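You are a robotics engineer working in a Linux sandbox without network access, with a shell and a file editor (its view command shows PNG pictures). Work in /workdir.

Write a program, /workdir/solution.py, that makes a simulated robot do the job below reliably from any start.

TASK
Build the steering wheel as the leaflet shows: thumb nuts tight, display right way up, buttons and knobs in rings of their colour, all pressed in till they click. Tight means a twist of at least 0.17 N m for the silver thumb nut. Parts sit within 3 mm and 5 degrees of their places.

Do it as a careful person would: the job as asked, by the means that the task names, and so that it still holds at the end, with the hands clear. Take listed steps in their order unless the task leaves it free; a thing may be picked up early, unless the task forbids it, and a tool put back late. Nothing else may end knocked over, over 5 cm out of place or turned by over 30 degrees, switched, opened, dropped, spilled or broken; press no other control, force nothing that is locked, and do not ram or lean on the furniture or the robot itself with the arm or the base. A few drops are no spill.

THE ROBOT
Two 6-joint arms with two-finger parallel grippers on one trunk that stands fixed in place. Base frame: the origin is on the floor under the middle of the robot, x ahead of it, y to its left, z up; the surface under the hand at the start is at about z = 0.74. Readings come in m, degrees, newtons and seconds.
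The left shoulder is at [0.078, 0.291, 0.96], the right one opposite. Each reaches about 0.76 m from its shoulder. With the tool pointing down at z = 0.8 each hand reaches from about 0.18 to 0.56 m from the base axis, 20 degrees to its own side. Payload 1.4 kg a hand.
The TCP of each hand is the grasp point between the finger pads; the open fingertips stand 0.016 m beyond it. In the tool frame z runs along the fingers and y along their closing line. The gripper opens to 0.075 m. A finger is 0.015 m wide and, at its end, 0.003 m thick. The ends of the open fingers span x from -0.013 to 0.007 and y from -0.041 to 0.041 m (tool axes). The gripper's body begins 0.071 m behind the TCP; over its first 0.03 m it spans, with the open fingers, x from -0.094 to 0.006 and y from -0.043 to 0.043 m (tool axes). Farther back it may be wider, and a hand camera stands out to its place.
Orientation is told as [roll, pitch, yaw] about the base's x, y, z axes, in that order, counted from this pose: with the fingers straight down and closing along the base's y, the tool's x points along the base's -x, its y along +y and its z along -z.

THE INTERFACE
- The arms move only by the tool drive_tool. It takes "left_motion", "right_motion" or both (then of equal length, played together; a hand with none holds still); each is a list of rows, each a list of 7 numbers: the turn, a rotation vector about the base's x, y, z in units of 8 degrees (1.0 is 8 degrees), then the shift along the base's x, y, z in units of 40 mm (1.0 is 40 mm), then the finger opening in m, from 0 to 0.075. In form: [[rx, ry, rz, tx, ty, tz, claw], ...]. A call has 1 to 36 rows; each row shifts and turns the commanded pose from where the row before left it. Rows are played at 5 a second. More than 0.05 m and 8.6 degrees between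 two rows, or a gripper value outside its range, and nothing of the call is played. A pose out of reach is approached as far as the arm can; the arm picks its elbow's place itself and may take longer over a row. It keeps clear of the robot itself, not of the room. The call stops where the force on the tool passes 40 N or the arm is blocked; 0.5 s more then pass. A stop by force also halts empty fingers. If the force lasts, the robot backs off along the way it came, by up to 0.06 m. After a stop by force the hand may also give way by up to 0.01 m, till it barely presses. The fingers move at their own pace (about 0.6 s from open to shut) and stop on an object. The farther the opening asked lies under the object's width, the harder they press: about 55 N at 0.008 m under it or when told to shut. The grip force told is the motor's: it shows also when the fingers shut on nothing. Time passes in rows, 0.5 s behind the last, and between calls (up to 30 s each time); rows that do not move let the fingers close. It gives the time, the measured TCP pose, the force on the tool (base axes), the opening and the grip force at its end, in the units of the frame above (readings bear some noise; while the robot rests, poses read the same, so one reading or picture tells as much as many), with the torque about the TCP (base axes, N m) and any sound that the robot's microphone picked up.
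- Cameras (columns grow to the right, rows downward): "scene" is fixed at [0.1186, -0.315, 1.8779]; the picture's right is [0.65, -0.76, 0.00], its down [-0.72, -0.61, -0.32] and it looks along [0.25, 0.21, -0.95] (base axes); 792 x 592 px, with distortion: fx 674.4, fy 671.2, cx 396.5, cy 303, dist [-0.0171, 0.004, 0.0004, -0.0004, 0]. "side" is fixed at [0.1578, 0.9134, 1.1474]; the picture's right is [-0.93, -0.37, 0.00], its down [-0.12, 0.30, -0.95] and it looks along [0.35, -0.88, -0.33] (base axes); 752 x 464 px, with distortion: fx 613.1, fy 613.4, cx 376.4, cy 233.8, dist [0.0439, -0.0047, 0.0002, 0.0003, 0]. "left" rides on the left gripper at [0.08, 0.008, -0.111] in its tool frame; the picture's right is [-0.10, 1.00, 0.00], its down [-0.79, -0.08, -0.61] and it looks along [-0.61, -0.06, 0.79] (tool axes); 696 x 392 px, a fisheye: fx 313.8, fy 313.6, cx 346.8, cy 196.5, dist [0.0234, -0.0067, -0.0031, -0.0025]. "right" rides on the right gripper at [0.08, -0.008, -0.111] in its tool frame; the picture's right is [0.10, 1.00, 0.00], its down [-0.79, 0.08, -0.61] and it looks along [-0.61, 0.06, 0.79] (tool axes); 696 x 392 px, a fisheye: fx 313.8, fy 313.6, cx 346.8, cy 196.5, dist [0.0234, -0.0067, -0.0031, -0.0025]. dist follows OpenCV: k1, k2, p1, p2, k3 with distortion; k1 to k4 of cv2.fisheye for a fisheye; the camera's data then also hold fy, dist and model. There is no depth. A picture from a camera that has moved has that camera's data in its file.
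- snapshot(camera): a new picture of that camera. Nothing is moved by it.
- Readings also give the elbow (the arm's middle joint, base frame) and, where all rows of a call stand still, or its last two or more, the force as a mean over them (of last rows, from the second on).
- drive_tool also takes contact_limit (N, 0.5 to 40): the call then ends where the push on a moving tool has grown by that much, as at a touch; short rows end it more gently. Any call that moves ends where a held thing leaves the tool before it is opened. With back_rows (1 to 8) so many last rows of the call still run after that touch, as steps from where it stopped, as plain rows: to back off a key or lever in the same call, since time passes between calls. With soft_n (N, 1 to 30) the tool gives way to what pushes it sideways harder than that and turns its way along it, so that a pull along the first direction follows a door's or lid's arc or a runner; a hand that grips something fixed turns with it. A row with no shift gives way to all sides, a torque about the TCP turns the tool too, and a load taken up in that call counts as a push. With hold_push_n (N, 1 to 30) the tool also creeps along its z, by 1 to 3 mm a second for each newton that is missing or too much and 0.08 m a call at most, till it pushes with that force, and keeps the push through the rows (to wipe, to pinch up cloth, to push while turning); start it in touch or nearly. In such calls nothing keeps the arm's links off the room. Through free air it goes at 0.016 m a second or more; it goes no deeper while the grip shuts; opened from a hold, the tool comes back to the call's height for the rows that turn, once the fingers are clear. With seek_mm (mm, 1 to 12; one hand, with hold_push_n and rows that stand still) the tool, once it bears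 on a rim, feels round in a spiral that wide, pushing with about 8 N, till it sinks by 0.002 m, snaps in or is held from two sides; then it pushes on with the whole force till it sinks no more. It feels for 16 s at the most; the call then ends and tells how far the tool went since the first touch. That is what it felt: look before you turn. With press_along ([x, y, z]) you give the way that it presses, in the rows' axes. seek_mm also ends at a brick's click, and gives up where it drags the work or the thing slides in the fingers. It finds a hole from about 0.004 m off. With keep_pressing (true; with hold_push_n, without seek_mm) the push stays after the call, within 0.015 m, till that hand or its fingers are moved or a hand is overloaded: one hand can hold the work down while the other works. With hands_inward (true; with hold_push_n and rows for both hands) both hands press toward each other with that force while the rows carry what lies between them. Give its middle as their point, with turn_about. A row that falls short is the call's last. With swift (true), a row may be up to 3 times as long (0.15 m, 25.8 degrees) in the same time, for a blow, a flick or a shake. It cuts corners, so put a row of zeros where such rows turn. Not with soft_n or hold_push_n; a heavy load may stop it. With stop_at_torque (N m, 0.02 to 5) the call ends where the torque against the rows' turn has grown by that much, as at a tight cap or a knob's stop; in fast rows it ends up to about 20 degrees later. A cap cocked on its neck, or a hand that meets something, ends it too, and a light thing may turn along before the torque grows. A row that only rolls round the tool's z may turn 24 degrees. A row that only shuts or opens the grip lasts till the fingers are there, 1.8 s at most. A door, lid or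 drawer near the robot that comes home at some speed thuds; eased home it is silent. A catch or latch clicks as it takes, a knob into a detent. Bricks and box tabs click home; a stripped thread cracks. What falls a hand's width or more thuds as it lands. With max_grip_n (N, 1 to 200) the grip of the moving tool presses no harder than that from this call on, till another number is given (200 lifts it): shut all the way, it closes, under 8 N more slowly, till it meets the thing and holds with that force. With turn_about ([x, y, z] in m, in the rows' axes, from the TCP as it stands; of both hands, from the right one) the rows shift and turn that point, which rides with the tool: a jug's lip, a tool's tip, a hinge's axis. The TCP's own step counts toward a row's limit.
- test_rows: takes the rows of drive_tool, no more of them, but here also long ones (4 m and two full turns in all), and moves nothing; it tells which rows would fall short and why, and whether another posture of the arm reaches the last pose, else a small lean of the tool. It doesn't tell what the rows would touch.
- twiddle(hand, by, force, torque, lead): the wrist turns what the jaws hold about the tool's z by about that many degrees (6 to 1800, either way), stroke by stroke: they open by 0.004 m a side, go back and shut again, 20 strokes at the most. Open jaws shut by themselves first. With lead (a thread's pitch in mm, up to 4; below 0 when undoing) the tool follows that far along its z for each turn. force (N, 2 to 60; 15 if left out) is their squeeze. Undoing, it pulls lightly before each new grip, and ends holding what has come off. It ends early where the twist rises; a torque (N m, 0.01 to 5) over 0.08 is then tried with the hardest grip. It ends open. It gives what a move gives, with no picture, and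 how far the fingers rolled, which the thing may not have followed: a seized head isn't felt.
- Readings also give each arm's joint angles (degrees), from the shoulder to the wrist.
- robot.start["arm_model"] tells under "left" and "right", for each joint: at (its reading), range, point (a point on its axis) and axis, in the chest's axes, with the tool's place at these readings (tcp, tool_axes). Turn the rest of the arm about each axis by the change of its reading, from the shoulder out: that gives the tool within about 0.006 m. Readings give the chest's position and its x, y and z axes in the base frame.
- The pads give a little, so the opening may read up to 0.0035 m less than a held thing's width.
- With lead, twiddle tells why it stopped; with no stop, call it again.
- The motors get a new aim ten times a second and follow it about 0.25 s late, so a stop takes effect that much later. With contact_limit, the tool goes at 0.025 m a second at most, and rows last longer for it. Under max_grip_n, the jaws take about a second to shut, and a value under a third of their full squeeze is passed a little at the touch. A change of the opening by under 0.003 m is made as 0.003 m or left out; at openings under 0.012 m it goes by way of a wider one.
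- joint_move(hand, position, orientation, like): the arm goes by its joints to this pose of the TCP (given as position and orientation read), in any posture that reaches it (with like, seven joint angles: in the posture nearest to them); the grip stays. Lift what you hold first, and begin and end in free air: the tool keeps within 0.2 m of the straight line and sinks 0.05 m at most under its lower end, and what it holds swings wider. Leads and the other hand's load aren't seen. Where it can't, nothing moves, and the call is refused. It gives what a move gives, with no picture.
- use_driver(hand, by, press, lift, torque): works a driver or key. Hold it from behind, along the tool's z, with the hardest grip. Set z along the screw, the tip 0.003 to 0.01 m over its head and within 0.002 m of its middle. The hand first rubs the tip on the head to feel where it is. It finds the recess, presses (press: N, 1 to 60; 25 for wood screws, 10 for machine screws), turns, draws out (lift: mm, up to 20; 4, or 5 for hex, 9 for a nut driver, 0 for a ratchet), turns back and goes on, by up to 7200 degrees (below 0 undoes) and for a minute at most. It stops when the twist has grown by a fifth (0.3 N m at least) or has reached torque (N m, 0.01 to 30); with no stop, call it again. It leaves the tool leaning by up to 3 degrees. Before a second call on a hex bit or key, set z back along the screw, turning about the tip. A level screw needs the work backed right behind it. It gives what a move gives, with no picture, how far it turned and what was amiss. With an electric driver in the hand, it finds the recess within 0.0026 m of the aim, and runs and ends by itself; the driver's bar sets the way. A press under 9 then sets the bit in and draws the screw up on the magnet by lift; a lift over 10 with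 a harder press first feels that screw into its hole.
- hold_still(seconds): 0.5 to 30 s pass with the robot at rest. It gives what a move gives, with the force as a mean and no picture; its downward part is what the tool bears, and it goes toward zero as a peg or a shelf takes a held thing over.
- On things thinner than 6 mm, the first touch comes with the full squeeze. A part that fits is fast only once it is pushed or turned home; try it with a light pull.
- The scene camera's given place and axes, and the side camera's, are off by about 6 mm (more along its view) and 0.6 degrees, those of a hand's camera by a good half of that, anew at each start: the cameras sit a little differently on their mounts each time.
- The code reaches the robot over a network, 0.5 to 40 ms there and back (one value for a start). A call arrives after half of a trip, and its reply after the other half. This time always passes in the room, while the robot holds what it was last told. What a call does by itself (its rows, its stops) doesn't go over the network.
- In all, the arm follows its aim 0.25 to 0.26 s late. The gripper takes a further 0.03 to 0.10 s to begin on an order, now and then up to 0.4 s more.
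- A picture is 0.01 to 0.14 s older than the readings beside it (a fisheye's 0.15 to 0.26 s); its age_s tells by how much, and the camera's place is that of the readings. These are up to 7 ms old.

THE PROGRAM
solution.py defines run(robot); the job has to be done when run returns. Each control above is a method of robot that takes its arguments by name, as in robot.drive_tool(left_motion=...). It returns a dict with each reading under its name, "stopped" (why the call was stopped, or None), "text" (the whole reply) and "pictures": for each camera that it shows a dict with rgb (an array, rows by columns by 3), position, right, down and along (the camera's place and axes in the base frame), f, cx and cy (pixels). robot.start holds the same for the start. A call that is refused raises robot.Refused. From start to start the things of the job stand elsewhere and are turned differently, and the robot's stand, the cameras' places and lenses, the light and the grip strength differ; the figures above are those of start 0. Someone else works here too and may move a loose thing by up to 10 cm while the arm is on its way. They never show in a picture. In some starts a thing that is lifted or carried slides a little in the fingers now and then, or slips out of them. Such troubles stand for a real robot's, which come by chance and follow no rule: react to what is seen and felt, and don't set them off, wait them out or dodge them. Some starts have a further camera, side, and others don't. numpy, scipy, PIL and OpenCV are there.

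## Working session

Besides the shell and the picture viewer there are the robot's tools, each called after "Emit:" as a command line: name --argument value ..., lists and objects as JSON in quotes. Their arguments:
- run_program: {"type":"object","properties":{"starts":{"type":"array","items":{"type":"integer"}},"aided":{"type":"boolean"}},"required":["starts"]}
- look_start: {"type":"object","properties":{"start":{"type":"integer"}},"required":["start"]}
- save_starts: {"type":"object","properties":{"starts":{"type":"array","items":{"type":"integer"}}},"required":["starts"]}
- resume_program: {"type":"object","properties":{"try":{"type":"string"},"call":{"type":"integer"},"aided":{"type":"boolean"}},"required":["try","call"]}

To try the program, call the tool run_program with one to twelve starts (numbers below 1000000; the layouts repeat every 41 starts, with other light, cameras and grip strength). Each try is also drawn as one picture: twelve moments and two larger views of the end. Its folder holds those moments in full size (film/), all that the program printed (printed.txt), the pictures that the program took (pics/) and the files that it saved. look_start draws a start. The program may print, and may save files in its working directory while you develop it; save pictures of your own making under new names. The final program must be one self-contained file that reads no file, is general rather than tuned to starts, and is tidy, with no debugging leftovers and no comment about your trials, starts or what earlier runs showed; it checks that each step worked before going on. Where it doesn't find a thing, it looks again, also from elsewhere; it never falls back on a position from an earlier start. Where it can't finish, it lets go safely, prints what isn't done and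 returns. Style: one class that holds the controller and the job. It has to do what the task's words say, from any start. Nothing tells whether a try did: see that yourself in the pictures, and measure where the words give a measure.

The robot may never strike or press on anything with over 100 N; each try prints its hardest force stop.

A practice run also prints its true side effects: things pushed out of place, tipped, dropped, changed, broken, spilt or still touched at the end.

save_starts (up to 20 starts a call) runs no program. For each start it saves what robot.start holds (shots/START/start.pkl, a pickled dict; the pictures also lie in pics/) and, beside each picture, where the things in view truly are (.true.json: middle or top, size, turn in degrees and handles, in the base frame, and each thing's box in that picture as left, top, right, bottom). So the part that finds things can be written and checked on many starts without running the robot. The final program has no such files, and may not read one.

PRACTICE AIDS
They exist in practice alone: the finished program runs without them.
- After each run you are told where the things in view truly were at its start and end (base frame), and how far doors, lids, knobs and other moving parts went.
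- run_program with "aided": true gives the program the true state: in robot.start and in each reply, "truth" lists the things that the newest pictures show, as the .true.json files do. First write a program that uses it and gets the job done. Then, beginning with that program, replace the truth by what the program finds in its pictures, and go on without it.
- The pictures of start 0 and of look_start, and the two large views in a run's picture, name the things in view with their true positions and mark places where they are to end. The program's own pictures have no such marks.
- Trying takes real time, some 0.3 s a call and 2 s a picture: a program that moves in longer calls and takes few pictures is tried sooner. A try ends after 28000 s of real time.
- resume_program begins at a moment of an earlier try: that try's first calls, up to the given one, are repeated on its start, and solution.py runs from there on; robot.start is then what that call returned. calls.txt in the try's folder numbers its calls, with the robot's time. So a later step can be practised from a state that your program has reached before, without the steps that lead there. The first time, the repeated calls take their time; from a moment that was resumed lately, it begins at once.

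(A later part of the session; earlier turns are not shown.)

```bash
cd /workdir && wc -l src/*.py && cat src/p8_job.py
```

```text
    77 src/p1_geom.py
    87 src/p2_prims.py
   178 src/p3_vision.py
   148 src/p4_arm.py
   354 src/p5_parts.py
   140 src/p6_find.py
   372 src/p7_core.py
   281 src/p8_job.py
   408 src/p9_steps.py
  2045 total

    # ------------------------------------------------------------ moving

    def angles_for(self, hand, T):
        """What the joints read when the tool truly is at T; rather than stretch the elbow straight, the tool leans a little."""
        outward = spin("z", heading(T[:3, 3] - shoulder_of(hand)))
        leans = pose(carry(T, PAD)) @ outward @ spin("y", -np.arange(0, 12, 0.2)) @ outward.T @ pose(-carry(T, PAD))
        angles = arm_angles(hand, leans @ T) - self.joint_error(hand)
        return angles[np.argmax(np.minimum(angles[:, 2], LOWEST_ANGLES[2] + 0.02))]

    def told_for(self, hand, T):
        return arm_pose(hand, self.angles_for(hand, T))[0]

    def drive(self, hand, path, trust=0.0, **options):
        """Plays a row for each of these read poses. Trust says how far the reading at the end tells where the arm rests."""
        steps = np.array([step_between(A, B) for A, B in zip([self.aim[hand], *path], path)])
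        rows = np.column_stack([np.degrees(steps[:, 3:]) / 8, steps[:, :3] / 0.04, np.full(len(path), self.opening[hand])])
        self.parked.discard(hand)
        for first in range(0, len(rows), 36):
            self.take_reading(self.robot.drive_tool(**{hand + "_motion": rows[first:first + 36].tolist()}, **options))
            if self.reading["stopped"] or any("out of reach" in key for key in self.reading):
                trust = 1.0
                break
        self.aim[hand] = nudge(path[-1], trust * step_between(path[-1], told_tool(self.reading, hand)))
        if self.held and self.held["hand"] == hand and self.reading[hand + "_grip_width"] < 0.55 * self.held["width"]:
            name = self.held["part"]["name"]
            self.let_go(self.where(name))
            self.known.discard(name)
            raise Trouble(f"the {name} slipped out of the fingers")
        return self.reading

    def glide(self, hand, T, pace=0.12, trust=0.7, **options):
        """Goes straight to a true pose; pace is the share of a full row that each row may take."""
        step = step_between(self.aim[hand], self.told_for(hand, T))
        path = [nudge(self.aim[hand], share * step) for share in eased(row_length(step) / pace)]
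        return self.drive(hand, path + path[-1:], trust, **options)

    def sink(self, hand, T, pace=0.12):
        """Glides down to a true pose, but no farther than to a firm touch."""
        return self.glide(hand, T, pace, contact_limit=15)

    def obstacles(self, but=()):
        boxes = list(self.blocks)
        for name in sorted(self.known - set(but)):
            if self.carrier[name] is None:
                boxes += boxes_of(self.things[name]["shape"], self.where(name))
        return boxes

    def spikes(self):
        return carry(self.where("jig"), self.things["jig"]["spikes"]) if "jig" in self.known else np.zeros((1, 3))

    def gap_to_robot(self, hand, poses, points):
        """How far these points on the tool stay off the robot, truly and as its readings have it."""
        told = arm_pose(hand, arm_angles(hand, poses) - self.joint_error(hand))[0]
        return np.minimum(clearance(poses, points, ROBOT_BOXES, 0.03), clearance(told, points, ROBOT_BOXES, 0.03))

    def travel(self, hand, T):
        """Goes to a true pose by way of the joints, rising and swinging out as far as it takes to clear everything."""
        points = np.concatenate(gripper_points(self.opening[hand]))
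        if self.held and self.held["hand"] == hand:
            part = self.held["part"]
            points = np.concatenate([points, carry(self.value[part["name"]], corners_of(part["shape"])[::3])])
        boxes, ends, error = self.obstacles(), np.array([self.tool(hand), T]), self.joint_error(hand)
        best, floor = None, ends[:, 2, 3].min()
        for height, bulge in itertools.product(np.arange(floor, max(floor + 0.01, 1.02), 0.02), (0.0, 0.06)):
            raised = [self.angles_for(hand, shift(z=max(height - end[2, 3], 0.0)) @ end) for end in ends]
            halfway = arm_pose(hand, np.mean(raised, 0) + error)[0]
            halfway[:2, 3] += bulge * unit(halfway[:3, 3] - shoulder_of(hand))[:2]
            corners = np.array([self.angles[hand], raised[0], arm_angles(hand, halfway) - error, raised[1], self.angles_for(hand, T)])
            corners[1:] = np.clip(corners[1:], LOWEST_ANGLES + 0.02, HIGHEST_ANGLES - 0.02)
            legs = [np.linspace(a, b, int(np.degrees(abs(b - a)).max() / 3) + 2)[1:] for a, b in zip(corners, corners[1:])]
            crossing = arm_pose(hand, np.concatenate([corners[1:2], *legs[1:3]]) + error)[0]
            gap = min(clearance(crossing, points, boxes).min(), lowest(crossing, points).min() - TABLE,
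                      gap_to_spikes(crossing, self.opening[hand], self.spikes()).min(),
                      self.gap_to_robot(hand, crossing, points).min() * 3)
            if best is None or gap > best[0] + 1 * MM:
                best = gap, legs
            if gap > 0.025:
                break
        way = [self.aim[hand], *arm_pose(hand, np.concatenate(best[1]))[0]]
        steps = [step_between(A, B) for A, B in zip(way, way[1:])]
        ends = np.cumsum([row_length(step) for step in steps])
        places = np.interp(eased(ends[-1] / 0.9) * ends[-1], np.r_[0, ends], np.arange(len(way)))
        path = [nudge(way[index], (place - index) * steps[index])
                for place, index in zip(places, np.minimum(places.astype(int), len(steps) - 1))]
        if self.drive(hand, path + path[-1:], 0.4)["stopped"]:
            raise Trouble("the arm was stopped on its way")

    def grasp(self, hand, opening):
        self.opening[hand] = min(opening, WIDE_OPEN)
        return self.drive(hand, [self.aim[hand]])[hand + "_grip_width"]

    def park(self, hand):
        if hand not in self.parked:
            self.travel(hand, tool_pose((0.17, 0.56 * side_of(hand), 0.97), 70 * side_of(hand), 8))
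            self.parked.add(hand)

    def rise(self, hand, height, pace=0.4):
        self.glide(hand, shift(z=height) @ self.tool(hand), pace)

    def push(self, hand, force, rows=6, **options):
        """Presses straight down with this force."""
        return self.drive(hand, [self.aim[hand]] * rows, 1.0, hold_push_n=force, press_along=[0, 0, -1], **options)

    def touch_down(self, hand, distance, force=3):
        """Comes to rest gently on what lies about this far below."""
        self.push(hand, force, int(distance / 0.003) + 4)

    def press(self, hand, most):
        """Presses straight down from a touch, ever harder until a click or this force, and lets up again.
        The wrist is soft, so each joint is aimed beyond its place by as much as it gives under that force."""
        start, clicks = self.aim[hand], self.clicks
        angles = arm_angles(hand, start)
        give = GIVE * [np.cross(axis, origin - carry(start, PAD))[2] for origin, axis in arm_pose(hand, angles)[1]]
        for force in range(6, most + 1, 6):
            self.drive(hand, arm_pose(hand, angles + np.outer((force - 3, force, force), give))[0])
            if self.clicks > clicks or self.reading["stopped"]:
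                break
        step = step_between(self.aim[hand], start)
        self.drive(hand, [nudge(self.aim[hand], share * step) for share in eased(row_length(step) / 0.5)], 1.0)

    # ------------------------------------------------------------ planning

    def ease(self, hand, poses, openings, boxes):
        """How easily the hand takes each of these poses: 1 with room to spare, below 0 not at all."""
        error = self.joint_error(hand)
        room = np.minimum(*(joint_room(arm_angles(hand, shift(z=rise) @ poses) - error) for rise in (0.0, 0.035)))
        result = np.minimum(room / 16, 1.0)
        sizes = np.round(np.broadcast_to(openings, len(poses)) / 0.003)
        for size in np.unique(sizes[result > 0]):
            chosen = (result > 0) & (sizes == size)
            tools, (fingers, body) = poses[chosen], gripper_points(size * 0.003)
            finger_gap = np.minimum(clearance(shift(z=3 * MM) @ tools, fingers, boxes, 0.005), lowest(tools, fingers) - TABLE + 3 * MM)
            body_gap = np.minimum.reduce([clearance(tools, body, boxes, 0.016), lowest(tools, body) - TABLE,
                                          gap_to_spikes(tools, size * 0.003, self.spikes()) - 3 * MM, self.gap_to_robot(hand, tools, body)])
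            result[chosen] = np.minimum.reduce([result[chosen], finger_gap / 0.004, body_gap / 0.015])
        return result

    def costs(self, hand, places, ways, boxes, spare=SPARE, least=0.1):
        """What it costs to hold a part at each place in each of these ways, with the fingers open by spare more."""
        poses = (places[:, None] @ ways["poses"]).reshape(-1, 4, 4)
        ease = self.ease(hand, poses, opening_for(poses, np.tile(ways["widths"], len(places)), spare), boxes)
        cost = 1.5 * (1 - ease) ** 2 + 0.06 * abs(arm_angles(hand, poses)[:, 5]) + np.where(ease > least, 0.0, np.inf)
        return cost.reshape(len(places), len(ways["poses"]))

    def taking_costs(self, hand, part, places, ways, boxes):
        """The same for a part's own holds, which are made for a part that stands level or for a round one that lies."""
        suits = np.where(ways["lying"], lies(part, places)[:, None], places[:, 2:3, 2] > 0.97)
        return np.where(suits, self.costs(hand, places, ways, boxes) + ways["fault"], np.inf)

    def seats(self, part):
        return self.seat_of(part) @ spin("z", part["turns"])

    def seating_costs(self, hand, part, ways, boxes):
        """What it costs to seat a part in each of its turns and each of these ways."""
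        raised = {**ways, "poses": shift(z=overhang(ways)) @ ways["poses"]}
        engages = (ways["poses"][:, 2, 2] < -0.22) & (overhang(ways) < part["depth"] - 1.5 * MM)
        return np.where(engages, self.costs(hand, self.seats(part), raised, boxes, 0.008, 0.22), np.inf)

    def assembly(self, part):
        """Boxes around all that is built before a part's turn."""
        earlier = self.parts[:[item["name"] for item in self.parts].index(part["name"])]
        return [box for item in earlier if item["kind"] != part["kind"] or item["kind"] == "plate"
                for box in boxes_of(item["shape"], self.seat_of(item))]

    def free_places(self, part):
        """Poses on bare bench, among the other things and in reach, in which a part may be laid down."""
        points, corners = GRID[::6, ::6].reshape(-1, 3), corners_of(part["shape"])
        size = np.linalg.norm(corners[:, :2], axis=1).max()
        boxes = self.obstacles([part["name"]]) + self.assembly(self.parts[-1]) + ROBOT_BOXES
        room = cv2.distanceTransform(self.bare.astype(np.uint8), cv2.DIST_L2, 5)[::6, ::6].ravel() * GRID_STEP
        room = np.minimum(room, clearance(pose(points), np.zeros((1, 3)), boxes, 0.2))
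        reach = np.min([abs(np.linalg.norm((points - shoulder_of(hand))[:, :2], axis=1) - 0.33) for hand in HANDS], axis=0)
        merit = np.where((room > 0.022 + 0.3 * size) & (reach < 0.25), np.minimum(room - size, 0.045) - reach / 10, -np.inf)
        rests = [spin("z", yaw) @ rest for rest in (part["rests"][index] for index in part["lay"])
                 for yaw in ((0,) if is_round(part) and not lies(part, rest) else range(0, 360, 20))]
        places = []
        while len(places) < 24 * len(rests) and merit.max() > -np.inf:
            point = points[merit.argmax()]
            places += [pose(point) @ rest for rest in rests]
            merit[np.linalg.norm(points - point, axis=1) < 0.055] = -np.inf
        places = np.array(places).reshape(-1, 4, 4)
        return places[clearance(places, np.concatenate([corners, corners / 2]), boxes) > 0.014]

    def stopovers(self, part, boxes):
        """Free places for a part, and what it costs to bring it from each to its seat, with one more stop at most."""
        places, ways, tables = self.free_places(part), part["holds"], []
        for hand in HANDS:
            seating, useful = self.seating_costs(hand, part, ways, boxes).min(0), ways["lying"].copy()
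            for cost in (seating + ways["fault"], ways["fault"] + 0.3 * self.random.random(len(seating))):
                useful[np.argsort(cost)[:40]] = True
            tables.append((self.taking_costs(hand, part, places, some(ways, useful), boxes), seating[useful]))
        taking, seating = (np.concatenate(column, -1) for column in zip(*tables))
        onward = (taking + (taking + seating).min(1, keepdims=True)).min(0, initial=np.inf) + DETOUR
        return places, (taking + np.minimum(seating, onward)).min(1) + DETOUR

    def plan(self, part, aside, favourite=None):
        """The hand and the hold to take a part with, for its seat or for a place from which it is easier to; None if there is none."""
        T, now = self.resting(part), self.obstacles([part["name"]])
        later, options = now + self.assembly(part) * aside, []

        def offer(hand, ways, costs, straight):
            costs = costs + 0.3 * (favourite == other(hand))
            for failed_hand, failed in self.failed_holds[part["name"]]:
                costs += 0.4 * (failed_hand == hand) * (np.linalg.norm((T @ ways["poses"] - failed) * (1, 1, 1, 30), axis=(1, 2)) < 0.7)
            if len(costs):
                options.append({**some(ways, costs.argmin()), "hand": hand, "cost": costs.min(), "straight": straight})

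        def cheapest():
            return min(options, key=lambda option: option["cost"], default={"cost": np.inf})

        taking = {hand: self.taking_costs(hand, part, T[None], part["holds"], now)[0] for hand in HANDS}
        for hand in HANDS * (not aside):
            offer(hand, part["holds"], taking[hand] + self.seating_costs(hand, part, part["holds"], now).min(0), True)
        if cheapest()["cost"] > DETOUR + 0.4 and min(costs.min() for costs in taking.values()) < np.inf:
            places, remaining = self.stopovers(part, later)
            for hand in HANDS:
                best = np.argsort(taking[hand])[:min(60, np.isfinite(taking[hand]).sum())]
                laying = self.costs(hand, places, some(part["holds"], best), later) + remaining[:, None]
                offer(hand, some(part["holds"], best), taking[hand][best] + laying.min(0, initial=np.inf), False)
        if cheapest()["cost"] > 2.2 and "core" in part:
            ways = rough_holds(part, T, top_under(T[:3, 3], self.tops())[0])
            for hand in HANDS:
                offer(hand, ways, self.costs(hand, T[None], ways, now)[0] + ways["fault"] + 2.0, False)
        return cheapest() if cheapest()["cost"] < np.inf else None

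    def plan_load(self, aside):
        """Where to take the held part: a free place, or None for its seat."""
        hand, part = self.held["hand"], self.held["part"]
        way, boxes = self.load_way(), self.obstacles() + self.assembly(part) * aside
        straight = self.seating_costs(hand, part, way, boxes).min() if self.held["square"] and not aside else np.inf
        if straight < 1.0:
            return None
        places, remaining = self.stopovers(part, boxes)
        laying = self.costs(hand, places, way, boxes)[:, 0] + np.minimum(remaining, 9.0)
        if min(straight, laying.min(initial=np.inf)) == np.inf:
            raise Trouble(f"the {part['name']} is held askew")
        return None if straight < laying.min(initial=np.inf) else places[laying.argmin()]

    def plan_drag(self, part):
        """The hand, its first pose and its way for dragging a part, and where that part will end as it trails behind."""
        T, boxes, corners = self.resting(part), self.obstacles([part["name"]]), corners_of(part["shape"])
        top, long = np.r_[self.centre(part)[:2], carry(T, corners)[:, 2].max()], is_long(part)
        drags, options = [], []
        for angle, length, sign in itertools.product(range(0, 360, 15), (0.03, 0.05, 0.07), (1, -1)[:1 + long]):
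            move = carry(spin("z", angle), (length, 0, 0))
            lead = sign * unit(T[:3, 0] * (1, 1, 0)) * 0.028 if long else unit(move) * 0.5 * max(corners[:, 0].max() - 0.012, 0.0)
            tail, path = top - lead, []
            for spot in np.linspace(top + lead, top + lead + move, 8):
                tail = spot - unit(spot - tail) * 2 * np.linalg.norm(lead)
                path.append(pose(spot) @ spin("z", long * (heading(spot - tail) - heading(lead))) @ pose(-top - lead) @ T)
            gaps = clearance(np.array(path), corners, boxes, 0.004)
            if gaps.min() >= gaps[0] and unit(lead) @ unit(move) > -0.4:
                for hand in HANDS:
                    out = (path[-1][:3, 3] - shoulder_of(hand)) * (1, 1, 0)
                    effort = abs(np.linalg.norm(out) - 0.35) + 0.07 * long * abs(unit(out) @ path[-1][:3, 1])
                    drags.append((effort + 0.01 * self.random.random(), hand, top + lead, move, path[-1]))
        leans = touching(tool_pose((0, 0, 0), *combinations(range(0, 360, 15), range(-20, 51, 10), range(-70, 71, 10))))
        for effort, hand, spot, move, end in sorted(drags, key=lambda drag: drag[0])[:16]:
            costs = self.costs(hand, pose(np.linspace(spot, spot + move, 3)), {"poses": leans, "widths": np.zeros(len(leans))}, boxes, 0.0)
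            costs = costs.max(0) + leans[:, 2, 2]
            options.append((costs.min() + 30 * effort, hand, pose(spot) @ leans[costs.argmin()], move, end))
        best = min(options, key=lambda option: option[0], default=[np.inf])
        if best[0] == np.inf:
            raise Trouble(f"no hand reaches the {part['name']}")
        return best[1:]

    def load_way(self):
        return one_way(inverse(self.value[self.held["part"]["name"]]), self.held["width"])

    def is_hemmed_in(self, part):
        """Whether what is built before a part's turn would cover it or make it hard to take."""
        gone = [item["name"] for item in self.parts if item["kind"] != part["kind"]] + [part["name"]]
        now, built, T = self.obstacles(gone), self.assembly(part), self.resting(part)
        rough = rough_holds(part, T, top_under(T[:3, 3], self.tops())[0]) if "core" in part else some(part["holds"], [])

        def easiest(boxes):
            return min(np.r_[self.taking_costs(hand, part, T[None], part["holds"], boxes)[0],
                             self.costs(hand, T[None], rough, boxes)[0] + rough["fault"] + DETOUR].min() for hand in HANDS)

        return clearance(T[None], corners_of(part["shape"]), built)[0] < 0.002 or easiest(now + built) >= max(easiest(now) + 0.3, 1.0)
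```

```bash
cd /workdir && cat src/p9_steps.py
```

```text
    # ------------------------------------------------------------ taking and laying down

    def locate(self, part, aside):
        """Looks closely at a part with the hand that is to take it, and gives the plan for that."""
        if part["name"] not in self.known:
            self.search([part])
        if part["name"] not in self.known:
            raise Trouble(f"the {part['name']} is nowhere to be seen")
        way, looked = self.plan(part, aside), []
        hand = way["hand"] if way else min(HANDS, key=lambda hand: np.linalg.norm(self.centre(part) - shoulder_of(hand)))
        while hand not in looked:
            looked.append(hand)
            self.take_turn(hand)
            self.inspect(hand, part)
            way = self.plan(part, aside, hand)
            hand = way["hand"] if way else hand
        self.take_turn(hand)
        return way

    def approach(self, hand, name, hold, opening):
        """Brings the tool to just over a pose on a thing, looking at that thing on the way down."""
        def above(height):
            T = self.resting(self.things[name]) @ hold
            return pose(height * unit(UP - T[2, 1] * T[:3, 1])) @ T

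        self.opening[hand] = min(opening, WIDE_OPEN)
        self.travel(hand, above(0.045))
        for height in (0.022, 0.011):
            if not self.see(hand, name):
                raise Trouble(f"the {name} does not show under the fingers")
            self.sink(hand, above(height), 0.15)
        return above

    def pick(self, part, way):
        """Takes a part in the planned way, lifts it and sees how it sits in the fingers."""
        name, hand, hold = part["name"], way["hand"], self.resting(part) @ way["poses"]
        opening = float(opening_for(hold, way["widths"]))
        self.failed_holds[name].append((hand, hold))
        above = self.approach(hand, name, way["poses"], opening)
        self.sink(hand, above(0.0))
        if self.tool(hand)[2, 3] > above(0.007)[2, 3]:
            raise Trouble(f"the fingers met something beside the {name}")
        source, width = self.resting(part), self.grasp(hand, 0.0)
        in_hand = inverse(self.tool(hand)) @ source
        if not 0.8 * part["holds"]["widths"].min() - 1 * MM < width < 1.1 * way["widths"] + 3 * MM:
            self.grasp(hand, opening)
            raise Trouble(f"the fingers did not shut on the {name}")
        self.believe(name, in_hand, spread_of(1.5, 1.5, 1.5, 2, 3, 2), hand)
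        self.held = {"hand": hand, "part": part, "width": width, "source": source, "taken at": self.tool(hand), "square": False}
        if source[2, 3] > TABLE + 0.018 and "blocks" in part:
            self.blocks.append(box_around(carry(source, at_height(part["blocks"], 0) * MM), heading(source[:3, 0])))
        self.rise(hand, 0.035, 0.3)
        self.held["width"] = self.reading[hand + "_grip_width"]
        view, square = self.snap(hand), squared(part, in_hand, self.held["width"])
        if square is not None:
            to_beat = -1.0 if alike(part, in_hand, square) else self.measure(view, name)["merit"] - 0.1
            self.believe(name, square, spread_of(1.5, 1.0, 1.5, 1.5, 3, 1.5), hand)
            self.held["square"] = self.measure(view, name)["merit"] > to_beat
        if not self.held["square"]:
            self.believe(name, in_hand, spread_of(1.5, 1.5, 1.5, 3, 3, 3), hand)
        self.observe(view, name, SLIDE if self.held["square"] else spread_of(3, 3, 3, 12, 12, 12))
        self.failed_holds[name].pop()
        self.clicked.discard(name)

    def drag(self, part):
        """Draws a part that no hand can take into easier reach, with the shut fingers on its top."""
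        name, T = part["name"], self.resting(part)
        hand, start, move, end = self.plan_drag(part)
        self.take_turn(hand)
        self.approach(hand, name, inverse(T) @ start, 0.0)
        self.touch_down(hand, 0.013)
        self.glide(hand, pose(move) @ self.tool(hand), 0.1, 1.0, hold_push_n=6, press_along=[0, 0, -1])
        self.rise(hand, 0.04)
        self.believe(name, end, spread_of(20, 20, 3, 5, 5, 20))

    def load_at(self, T, height=0.0):
        """The tool's pose that puts the held part this high over the pose T."""
        return shift(z=height) @ T @ inverse(self.value[self.held["part"]["name"]])

    def let_go(self, T):
        """The held part is at T from now on."""
        self.believe(self.held["part"]["name"], T, spread_of(3, 3, 3, 3, 3, 5), anchor=self.held["hand"] + " fingers")
        self.held = None

    def release(self, T):
        hand, width = self.held["hand"], self.held["width"]
        self.let_go(T)
        self.grasp(hand, width + 0.011)
        self.rise(hand, 0.04)

    def lay_down(self, place):
        """Sets the held part down at this pose, by feel."""
        hand, name = self.held["hand"], self.held["part"]["name"]
        self.travel(hand, self.load_at(place, 0.03))
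        self.observe(self.snap(hand), name, SLIDE)
        self.sink(hand, self.load_at(place, 0.012))
        self.touch_down(hand, 0.012, 1.5)
        self.release(place)

    # ------------------------------------------------------------ seating

    def see_base(self, view):
        return self.observe(view, self.base(), spread_of(0.6, 0.6, 0.3, 0.2, 0.2, 0.5))

    def look_at_work(self, hand):
        """Measures the held part and the work in one view, and tells whether the work showed."""
        view, name = self.snap(hand), self.held["part"]["name"]
        self.loosen(name, spread_of(0.2, 0.1, 0.2, 0.2, 0.4, 0.2))
        self.observe(view, name, SLIDE)
        return self.see_base(view)

    def height_over_seat(self):
        """How high the held part is over its seat, as read and as seen; the arm may be bent by a load, so nothing is learnt."""
        hand, part = self.held["hand"], self.held["part"]
        value, spread = dict(self.value), self.spread.copy()
        read = self.where(part["name"])[2, 3] - self.seat_of(part)[2, 3]
        self.loosen(hand + " play", np.eye(6) * PLAY ** 2)
        self.look_at_work(hand)
        seen = self.where(part["name"])[2, 3] - self.seat_of(part)[2, 3]
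        self.value, self.spread = value, spread
        return (read + seen) / 2

    def insert(self):
        """Brings the held part over its seat and lets it find its way in."""
        hand, part, clicks = self.held["hand"], self.held["part"], self.clicks
        name, depth, plate = part["name"], part["depth"], part["kind"] == "plate"
        proud = 0.0 if plate else max(part["proud"], overhang(self.load_way())[0])
        twist = spin("z", part["turns"][self.seating_costs(hand, part, self.load_way(), self.obstacles()).argmin()])

        def above(height):
            """A leaning tool slides forward when it touches, so it aims a little short."""
            T = self.load_at(self.seat_of(part) @ twist, depth + height)
            return shift(*-4 * MM * T[:2, 2] * np.linalg.norm(T[:2, 2])) @ T

        def is_in():
            return self.clicks > clicks or self.height_over_seat() < proud + (0.4 if plate else 0.55) * (depth - proud)

        top = max(0.04, self.seat_of(part)[2, 3] + 0.085 - (above(0.0) @ self.value[hand + " camera"])[2, 3])
        self.travel(hand, above(top))
        self.brought.add(name)
        for width in (5, 7, 9):
            seen = self.look_at_work(hand)
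            for height in (top / 2, 0.009):
                self.sink(hand, above(height), 0.15)
                seen |= self.look_at_work(hand)
            if not seen:
                self.distrust(hand)
                raise Trouble(f"the seat of the {name} does not show")
            for _ in range(3):
                self.sink(hand, above(0.004), 0.05)
                miss = step_between(self.where(name), above(0.004) @ self.value[name])
                if np.linalg.norm(miss[:2]) < 1 * MM:
                    break
            if np.linalg.norm(miss[:2]) > 4 * MM or np.linalg.norm(miss[3:]) > math.radians(9):
                raise Trouble(f"the {name} cannot be brought over its seat")
            self.touch_down(hand, depth - proud + 0.004)
            if is_in():
                return
            self.push(hand, 8, 2, seek_mm=width)
            if is_in():
                return
            self.push(hand, 2)
            self.rise(hand, max(above(0.7 * top)[2, 3] - self.tool(hand)[2, 3], 0.005), 0.15)
        raise Trouble(f"the {name} does not go in")

    def seat(self):
        """Seats the held part, tries to press it home at once, and lets it go."""
        hand, part, clicks = self.held["hand"], self.held["part"], self.clicks
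        self.insert()
        if part["kind"] in CLICKING and self.clicks == clicks:
            self.press(hand, 30)
        if self.clicks > clicks:
            self.clicked.add(part["name"])
        self.push(hand, 2)
        self.release(self.where(part["name"]))
        return hand

    def seen_at_seat(self, hand, part):
        """How far a part is seen from its seat, in the room's axes; None where it does not show there."""
        view = self.snap(hand)
        self.see_base(view)
        view["camera"], seat = self.where(hand + " camera"), self.seat_of(part)
        screens, doubt = self.screens(view, part["name"]), spread_of(0.6, 0.6, 4, 1.5, 1.5, 1)
        fits = [fit_shape(view, part["shape"], seat, doubt, screens, 6, shift(z=z) @ seat) for z in np.arange(0, 0.013, 0.003)]
        fit = max(fits, key=lambda fit: fit["share"])
        return step_between(seat, fit["pose"]) if fit["share"] > part["shows"] and fit["count"] > 15 else None

    def confirm(self, hand, part):
        """Counts a part as seated if it is seen down at its seat, from where the hand is or from elsewhere; gives its height there."""
        name = part["name"]
        if name in self.seated:
            self.seated.remove(name)
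        self.known.add(name)
        self.believe(name, self.seat_of(part), spread_of(0.5, 0.5, 0.3, 0.15, 0.15, 1), anchor=self.base())
        for yaw in (None, 50, -50):
            if yaw is not None:
                self.look_at(hand, self.seat_of(part)[:3, 3], yaw, 20, 0.17 + np.linalg.norm(corners_of(part["shape"]), axis=1).max())
            off = self.seen_at_seat(hand, part)
            if off is not None and off[2] < part["proud"] + 3 * MM:
                self.seated.append(name)
                return off[2]
        raise Trouble(f"the {name} does not sit at its seat")

    def press_home(self, part):
        """Presses on a seated part with the shut fingers until it clicks, and gives the hand that did."""
        point, clicks = self.seat_of(part)[:3, 3] + corners_of(part["shape"])[:, 2].max() * UP, self.clicks
        leans = touching(tool_pose((0, 0, 0), *combinations(ANY_TURN, range(-12, 51, 6))))
        way = {"poses": leans, "widths": np.zeros(len(leans))}
        costs = {hand: self.costs(hand, pose([point + 4 * MM * UP]), way, self.obstacles(), 0.0)[0] + 3 * leans[:, 2, 2]
                 + 0.2 * (hand in self.parked) for hand in HANDS}
        hand = min(HANDS, key=lambda hand: costs[hand].min())
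        if costs[hand].min() == np.inf:
            raise Trouble(f"no hand can press the {part['name']}")
        on_base = inverse(self.where(self.base())) @ pose(point) @ leans[costs[hand].argmin()]
        self.take_turn(hand)
        self.approach(hand, self.base(), on_base, 0.0)
        self.touch_down(hand, 0.011)
        if self.clicks == clicks:
            self.press(hand, 54)
        if self.clicks > clicks:
            self.clicked.add(part["name"])
        self.rise(hand, 0.045)
        return hand

    # ------------------------------------------------------------ tightening

    def plan_strokes(self, part):
        """The hand, its hold on a nut that is on its stud, and the yaw about which it can turn that nut and by how much."""
        boxes, options = self.obstacles([part["name"]]), []
        for hand, hold in itertools.product(HANDS, holds([((0, 0), 0, 22, 0)], [4], range(2, 57, 4))["poses"]):
            place = pose(self.seat_of(part)[:3, 3])
            yaws = heading(place[:3, 3] - shoulder_of(hand)) + np.arange(-115, 116, 5)
            free = self.ease(hand, place @ spin("z", yaws) @ hold, 0.036, boxes) > 0.4
            for good, run in itertools.groupby(zip(yaws, free), lambda pair: pair[1]):
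                span = [yaw for yaw, _ in run]
                merit = min(span[-1] - span[0], 180) + 200 * -hold[2, 2] - 30 * (hand in self.parked)
                if good and span[-1] - span[0] >= 20:
                    options.append((merit, hand, hold, np.mean(span), min(span[-1] - span[0], 180) / 2))
        if not options:
            raise Trouble(f"no hand can turn the {part['name']}")
        return max(options, key=lambda option: option[0])[1:]

    def tighten(self, part):
        """Runs a nut down stroke by stroke, and tightens it until it holds well over the twist that is asked."""
        hand, hold, middle, most = self.plan_strokes(part)
        rate = 14 * min(1.0, 0.1 / (0.06 + 0.22 * np.linalg.norm(hold[:2, 2])))
        squeeze, yaw, turned, tight = 0.018, middle, 0.0, False

        def at(angle):
            return pose(self.seat_of(part)[:3, 3]) @ spin("z", angle) @ hold

        def swing(start, end, opening, wait, pace=rate, trust=0.0, **options):
            self.opening[hand] = opening
            shares = np.r_[np.zeros(wait), eased(abs(end - start) / pace), [1.0] * (trust > 0)]
            self.drive(hand, [self.told_for(hand, at(start + share * (end - start))) for share in shares], trust, swift=True, **options)
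            return (start + end) / 2 + wrap(heading(self.tool(hand)[:3, 1]) - heading(at((start + end) / 2)[:3, 1]))

        def twists(opening, enough=np.inf):
            """The greatest twist at the wrist after any of some short steps."""
            steps, found = middle + np.linspace(1, -1, 5) * min(20, most), []
            swing(yaw, steps[0], 0.036, 1, trust=0.4)
            for start, end in zip(steps, steps[1:]):
                reached = swing(start, end, opening, 3 * (not found), 5)
                found.append(self.reading[hand + "_torque"][2])
                if found[-1] > enough:
                    break
            return reached, max(found)

        def holds_the_nut():
            return self.reading[hand + "_grip_width"] > 0.0193 and self.reading[hand + "_gripper_force"] > 5

        self.take_turn(hand)
        self.approach(hand, self.base(), inverse(self.where(self.base())) @ at(yaw), 0.036)
        self.sink(hand, at(yaw))
        yaw, idle = twists(0.036)
        while turned < 11 * 360 and not tight:
            half = most if turned > 80 else min(most, 25)
            swing(yaw, middle + half, 0.036, 1, trust=0.4)
            yaw = swing(middle + half, middle - half, squeeze, 2, stop_at_torque=0.3)
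            turned += max(middle + half - yaw, 20)
            if self.reading[hand + "_grip_width"] < squeeze + 0.5 * MM and not holds_the_nut():
                break
            squeeze += np.clip((self.reading[hand + "_gripper_force"] - 24) * 0.07 * MM, -0.5 * MM, 0.5 * MM)
            if self.reading["stopped"] or turned > 6.3 * 360:
                yaw, twist = twists(squeeze - 3.5 * MM, idle + 0.3)
                tight = twist > idle + 0.3 and holds_the_nut()
        self.grasp(hand, 0.036)
        self.rise(hand, 0.04)
        if self.confirm(hand, part) > 3 * MM or not tight:
            raise Trouble(f"the {part['name']} is not tight")

    # ------------------------------------------------------------ the job

    def recover(self):
        """Gets the hands clear, and lays down what they hold: at a free place, or else where it was taken."""
        for hand in HANDS:
            if hand not in self.parked:
                self.rise(hand, 0.04)
        if self.held:
            try:
                place = self.plan_load(True)
            except Trouble:
                place = self.held["source"]
                if self.costs(self.held["hand"], place[None], self.load_way(), [], 0.0, -0.3).min() == np.inf:
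                    place = self.held["taken at"] @ self.value[self.held["part"]["name"]]
            self.lay_down(place)

    def set_down(self):
        """Sets the held part down on whatever is under it."""
        for _ in range(3):
            self.touch_down(self.held["hand"], 0.06)
        self.release(self.where(self.held["part"]["name"]))

    def attempt(self, action, *arguments):
        """Tells whether an action went without trouble."""
        try:
            action(*arguments)
        except (Trouble, self.robot.Refused) as trouble:
            print(f"Trouble: {trouble}.")
            return False
        return True

    def advance(self, part, aside):
        """Moves a part on by one step: within reach, to a better place, or to its seat and fast."""
        name = part["name"]
        if name not in self.seated:
            way = self.locate(part, aside)
            if np.linalg.norm(self.where(name)[:3, 3] - self.seat_of(part)[:3, 3]) < part["proud"] + 3 * MM:
                hand = min(HANDS, key=lambda hand: hand in self.parked)
            elif way is None:
                return self.drag(part)
            else:
                self.pick(part, way)
                place = self.plan_load(aside)
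                if place is not None:
                    return self.lay_down(place)
                hand = self.seat()
            self.confirm(hand, part)
        if part["kind"] == "nut":
            self.tighten(part)
        elif part["kind"] in CLICKING and name not in self.clicked:
            height = self.confirm(self.press_home(part), part)
            self.presses.append(name)
            if name not in self.clicked and (self.presses.count(name) < 3 or height > 1 * MM):
                raise Trouble(f"the {name} did not click")
        self.done.append(name)

    def work_on(self, part, aside=False):
        """Advances a part and tells whether that went well; if not, gets ready for another try."""
        went_well = self.attempt(self.advance, part, aside)
        if not went_well and not any(self.attempt(self.recover) for _ in range(3)) and self.held:
            self.set_down()
        return went_well

    def survey(self):
        self.search(self.fixtures + self.parts)
        if "jig" not in self.known:
            raise Trouble("the jig is nowhere to be seen")
        corners = np.concatenate([carry(self.where(name), corners_of(self.things[name]["shape"])) for name in self.known])
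        among = np.zeros(self.bare.shape, np.uint8)
        cv2.fillConvexPoly(among, cv2.convexHull(((corners - GRID[0, 0])[:, :2] / GRID_STEP).astype(np.int32)), 1)
        self.bare &= among > 0

    def fit(self, parts):
        """Fits the parts of one step, in any order; one that gives trouble waits for the others."""
        waiting = [(part, 18) for part in parts if part["name"] not in self.done]
        while waiting:
            part, patience = waiting.pop(0)
            went_well = self.work_on(part)
            if part["name"] not in self.done and patience > 0:
                waiting.insert(0 if went_well else len(waiting), (part, patience - (1 if went_well else 2)))
            elif part["name"] not in self.done and part["kind"] == "plate":
                raise Trouble(f"the {part['name']} could not be fitted")

    def check_over(self):
        """Looks at the small parts once more; one that is not at its seat is not done."""
        for part in self.parts:
            if part["kind"] != "plate" and part["name"] in self.done:
                hand = min(HANDS, key=lambda hand: hand in self.parked)
                if not self.attempt(self.confirm, hand, part):
                    self.done.remove(part["name"])

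    def build(self):
        self.survey()
        for part in self.parts[1:]:
            for _ in range(4):
                if part["name"] not in self.known or not self.is_hemmed_in(part):
                    break
                self.work_on(part, aside=True)
        for _, step in itertools.groupby(self.parts, lambda part: part["name"] if part["kind"] == "plate" else part["kind"]):
            self.fit(step)
        self.check_over()
        self.fit(self.parts)

    def run(self):
        self.attempt(self.build)
        if self.held:
            self.attempt(self.set_down)
        for hand in HANDS:
            if not self.attempt(self.park, hand):
                self.attempt(self.rise, hand, 0.1)
        missing = [part["name"] for part in self.parts if part["name"] not in self.done]
        print("Not done: " + ", ".join(missing) + "." if missing else "The steering wheel is built.")


def run(robot):
    WheelBuilder(robot).run()
```

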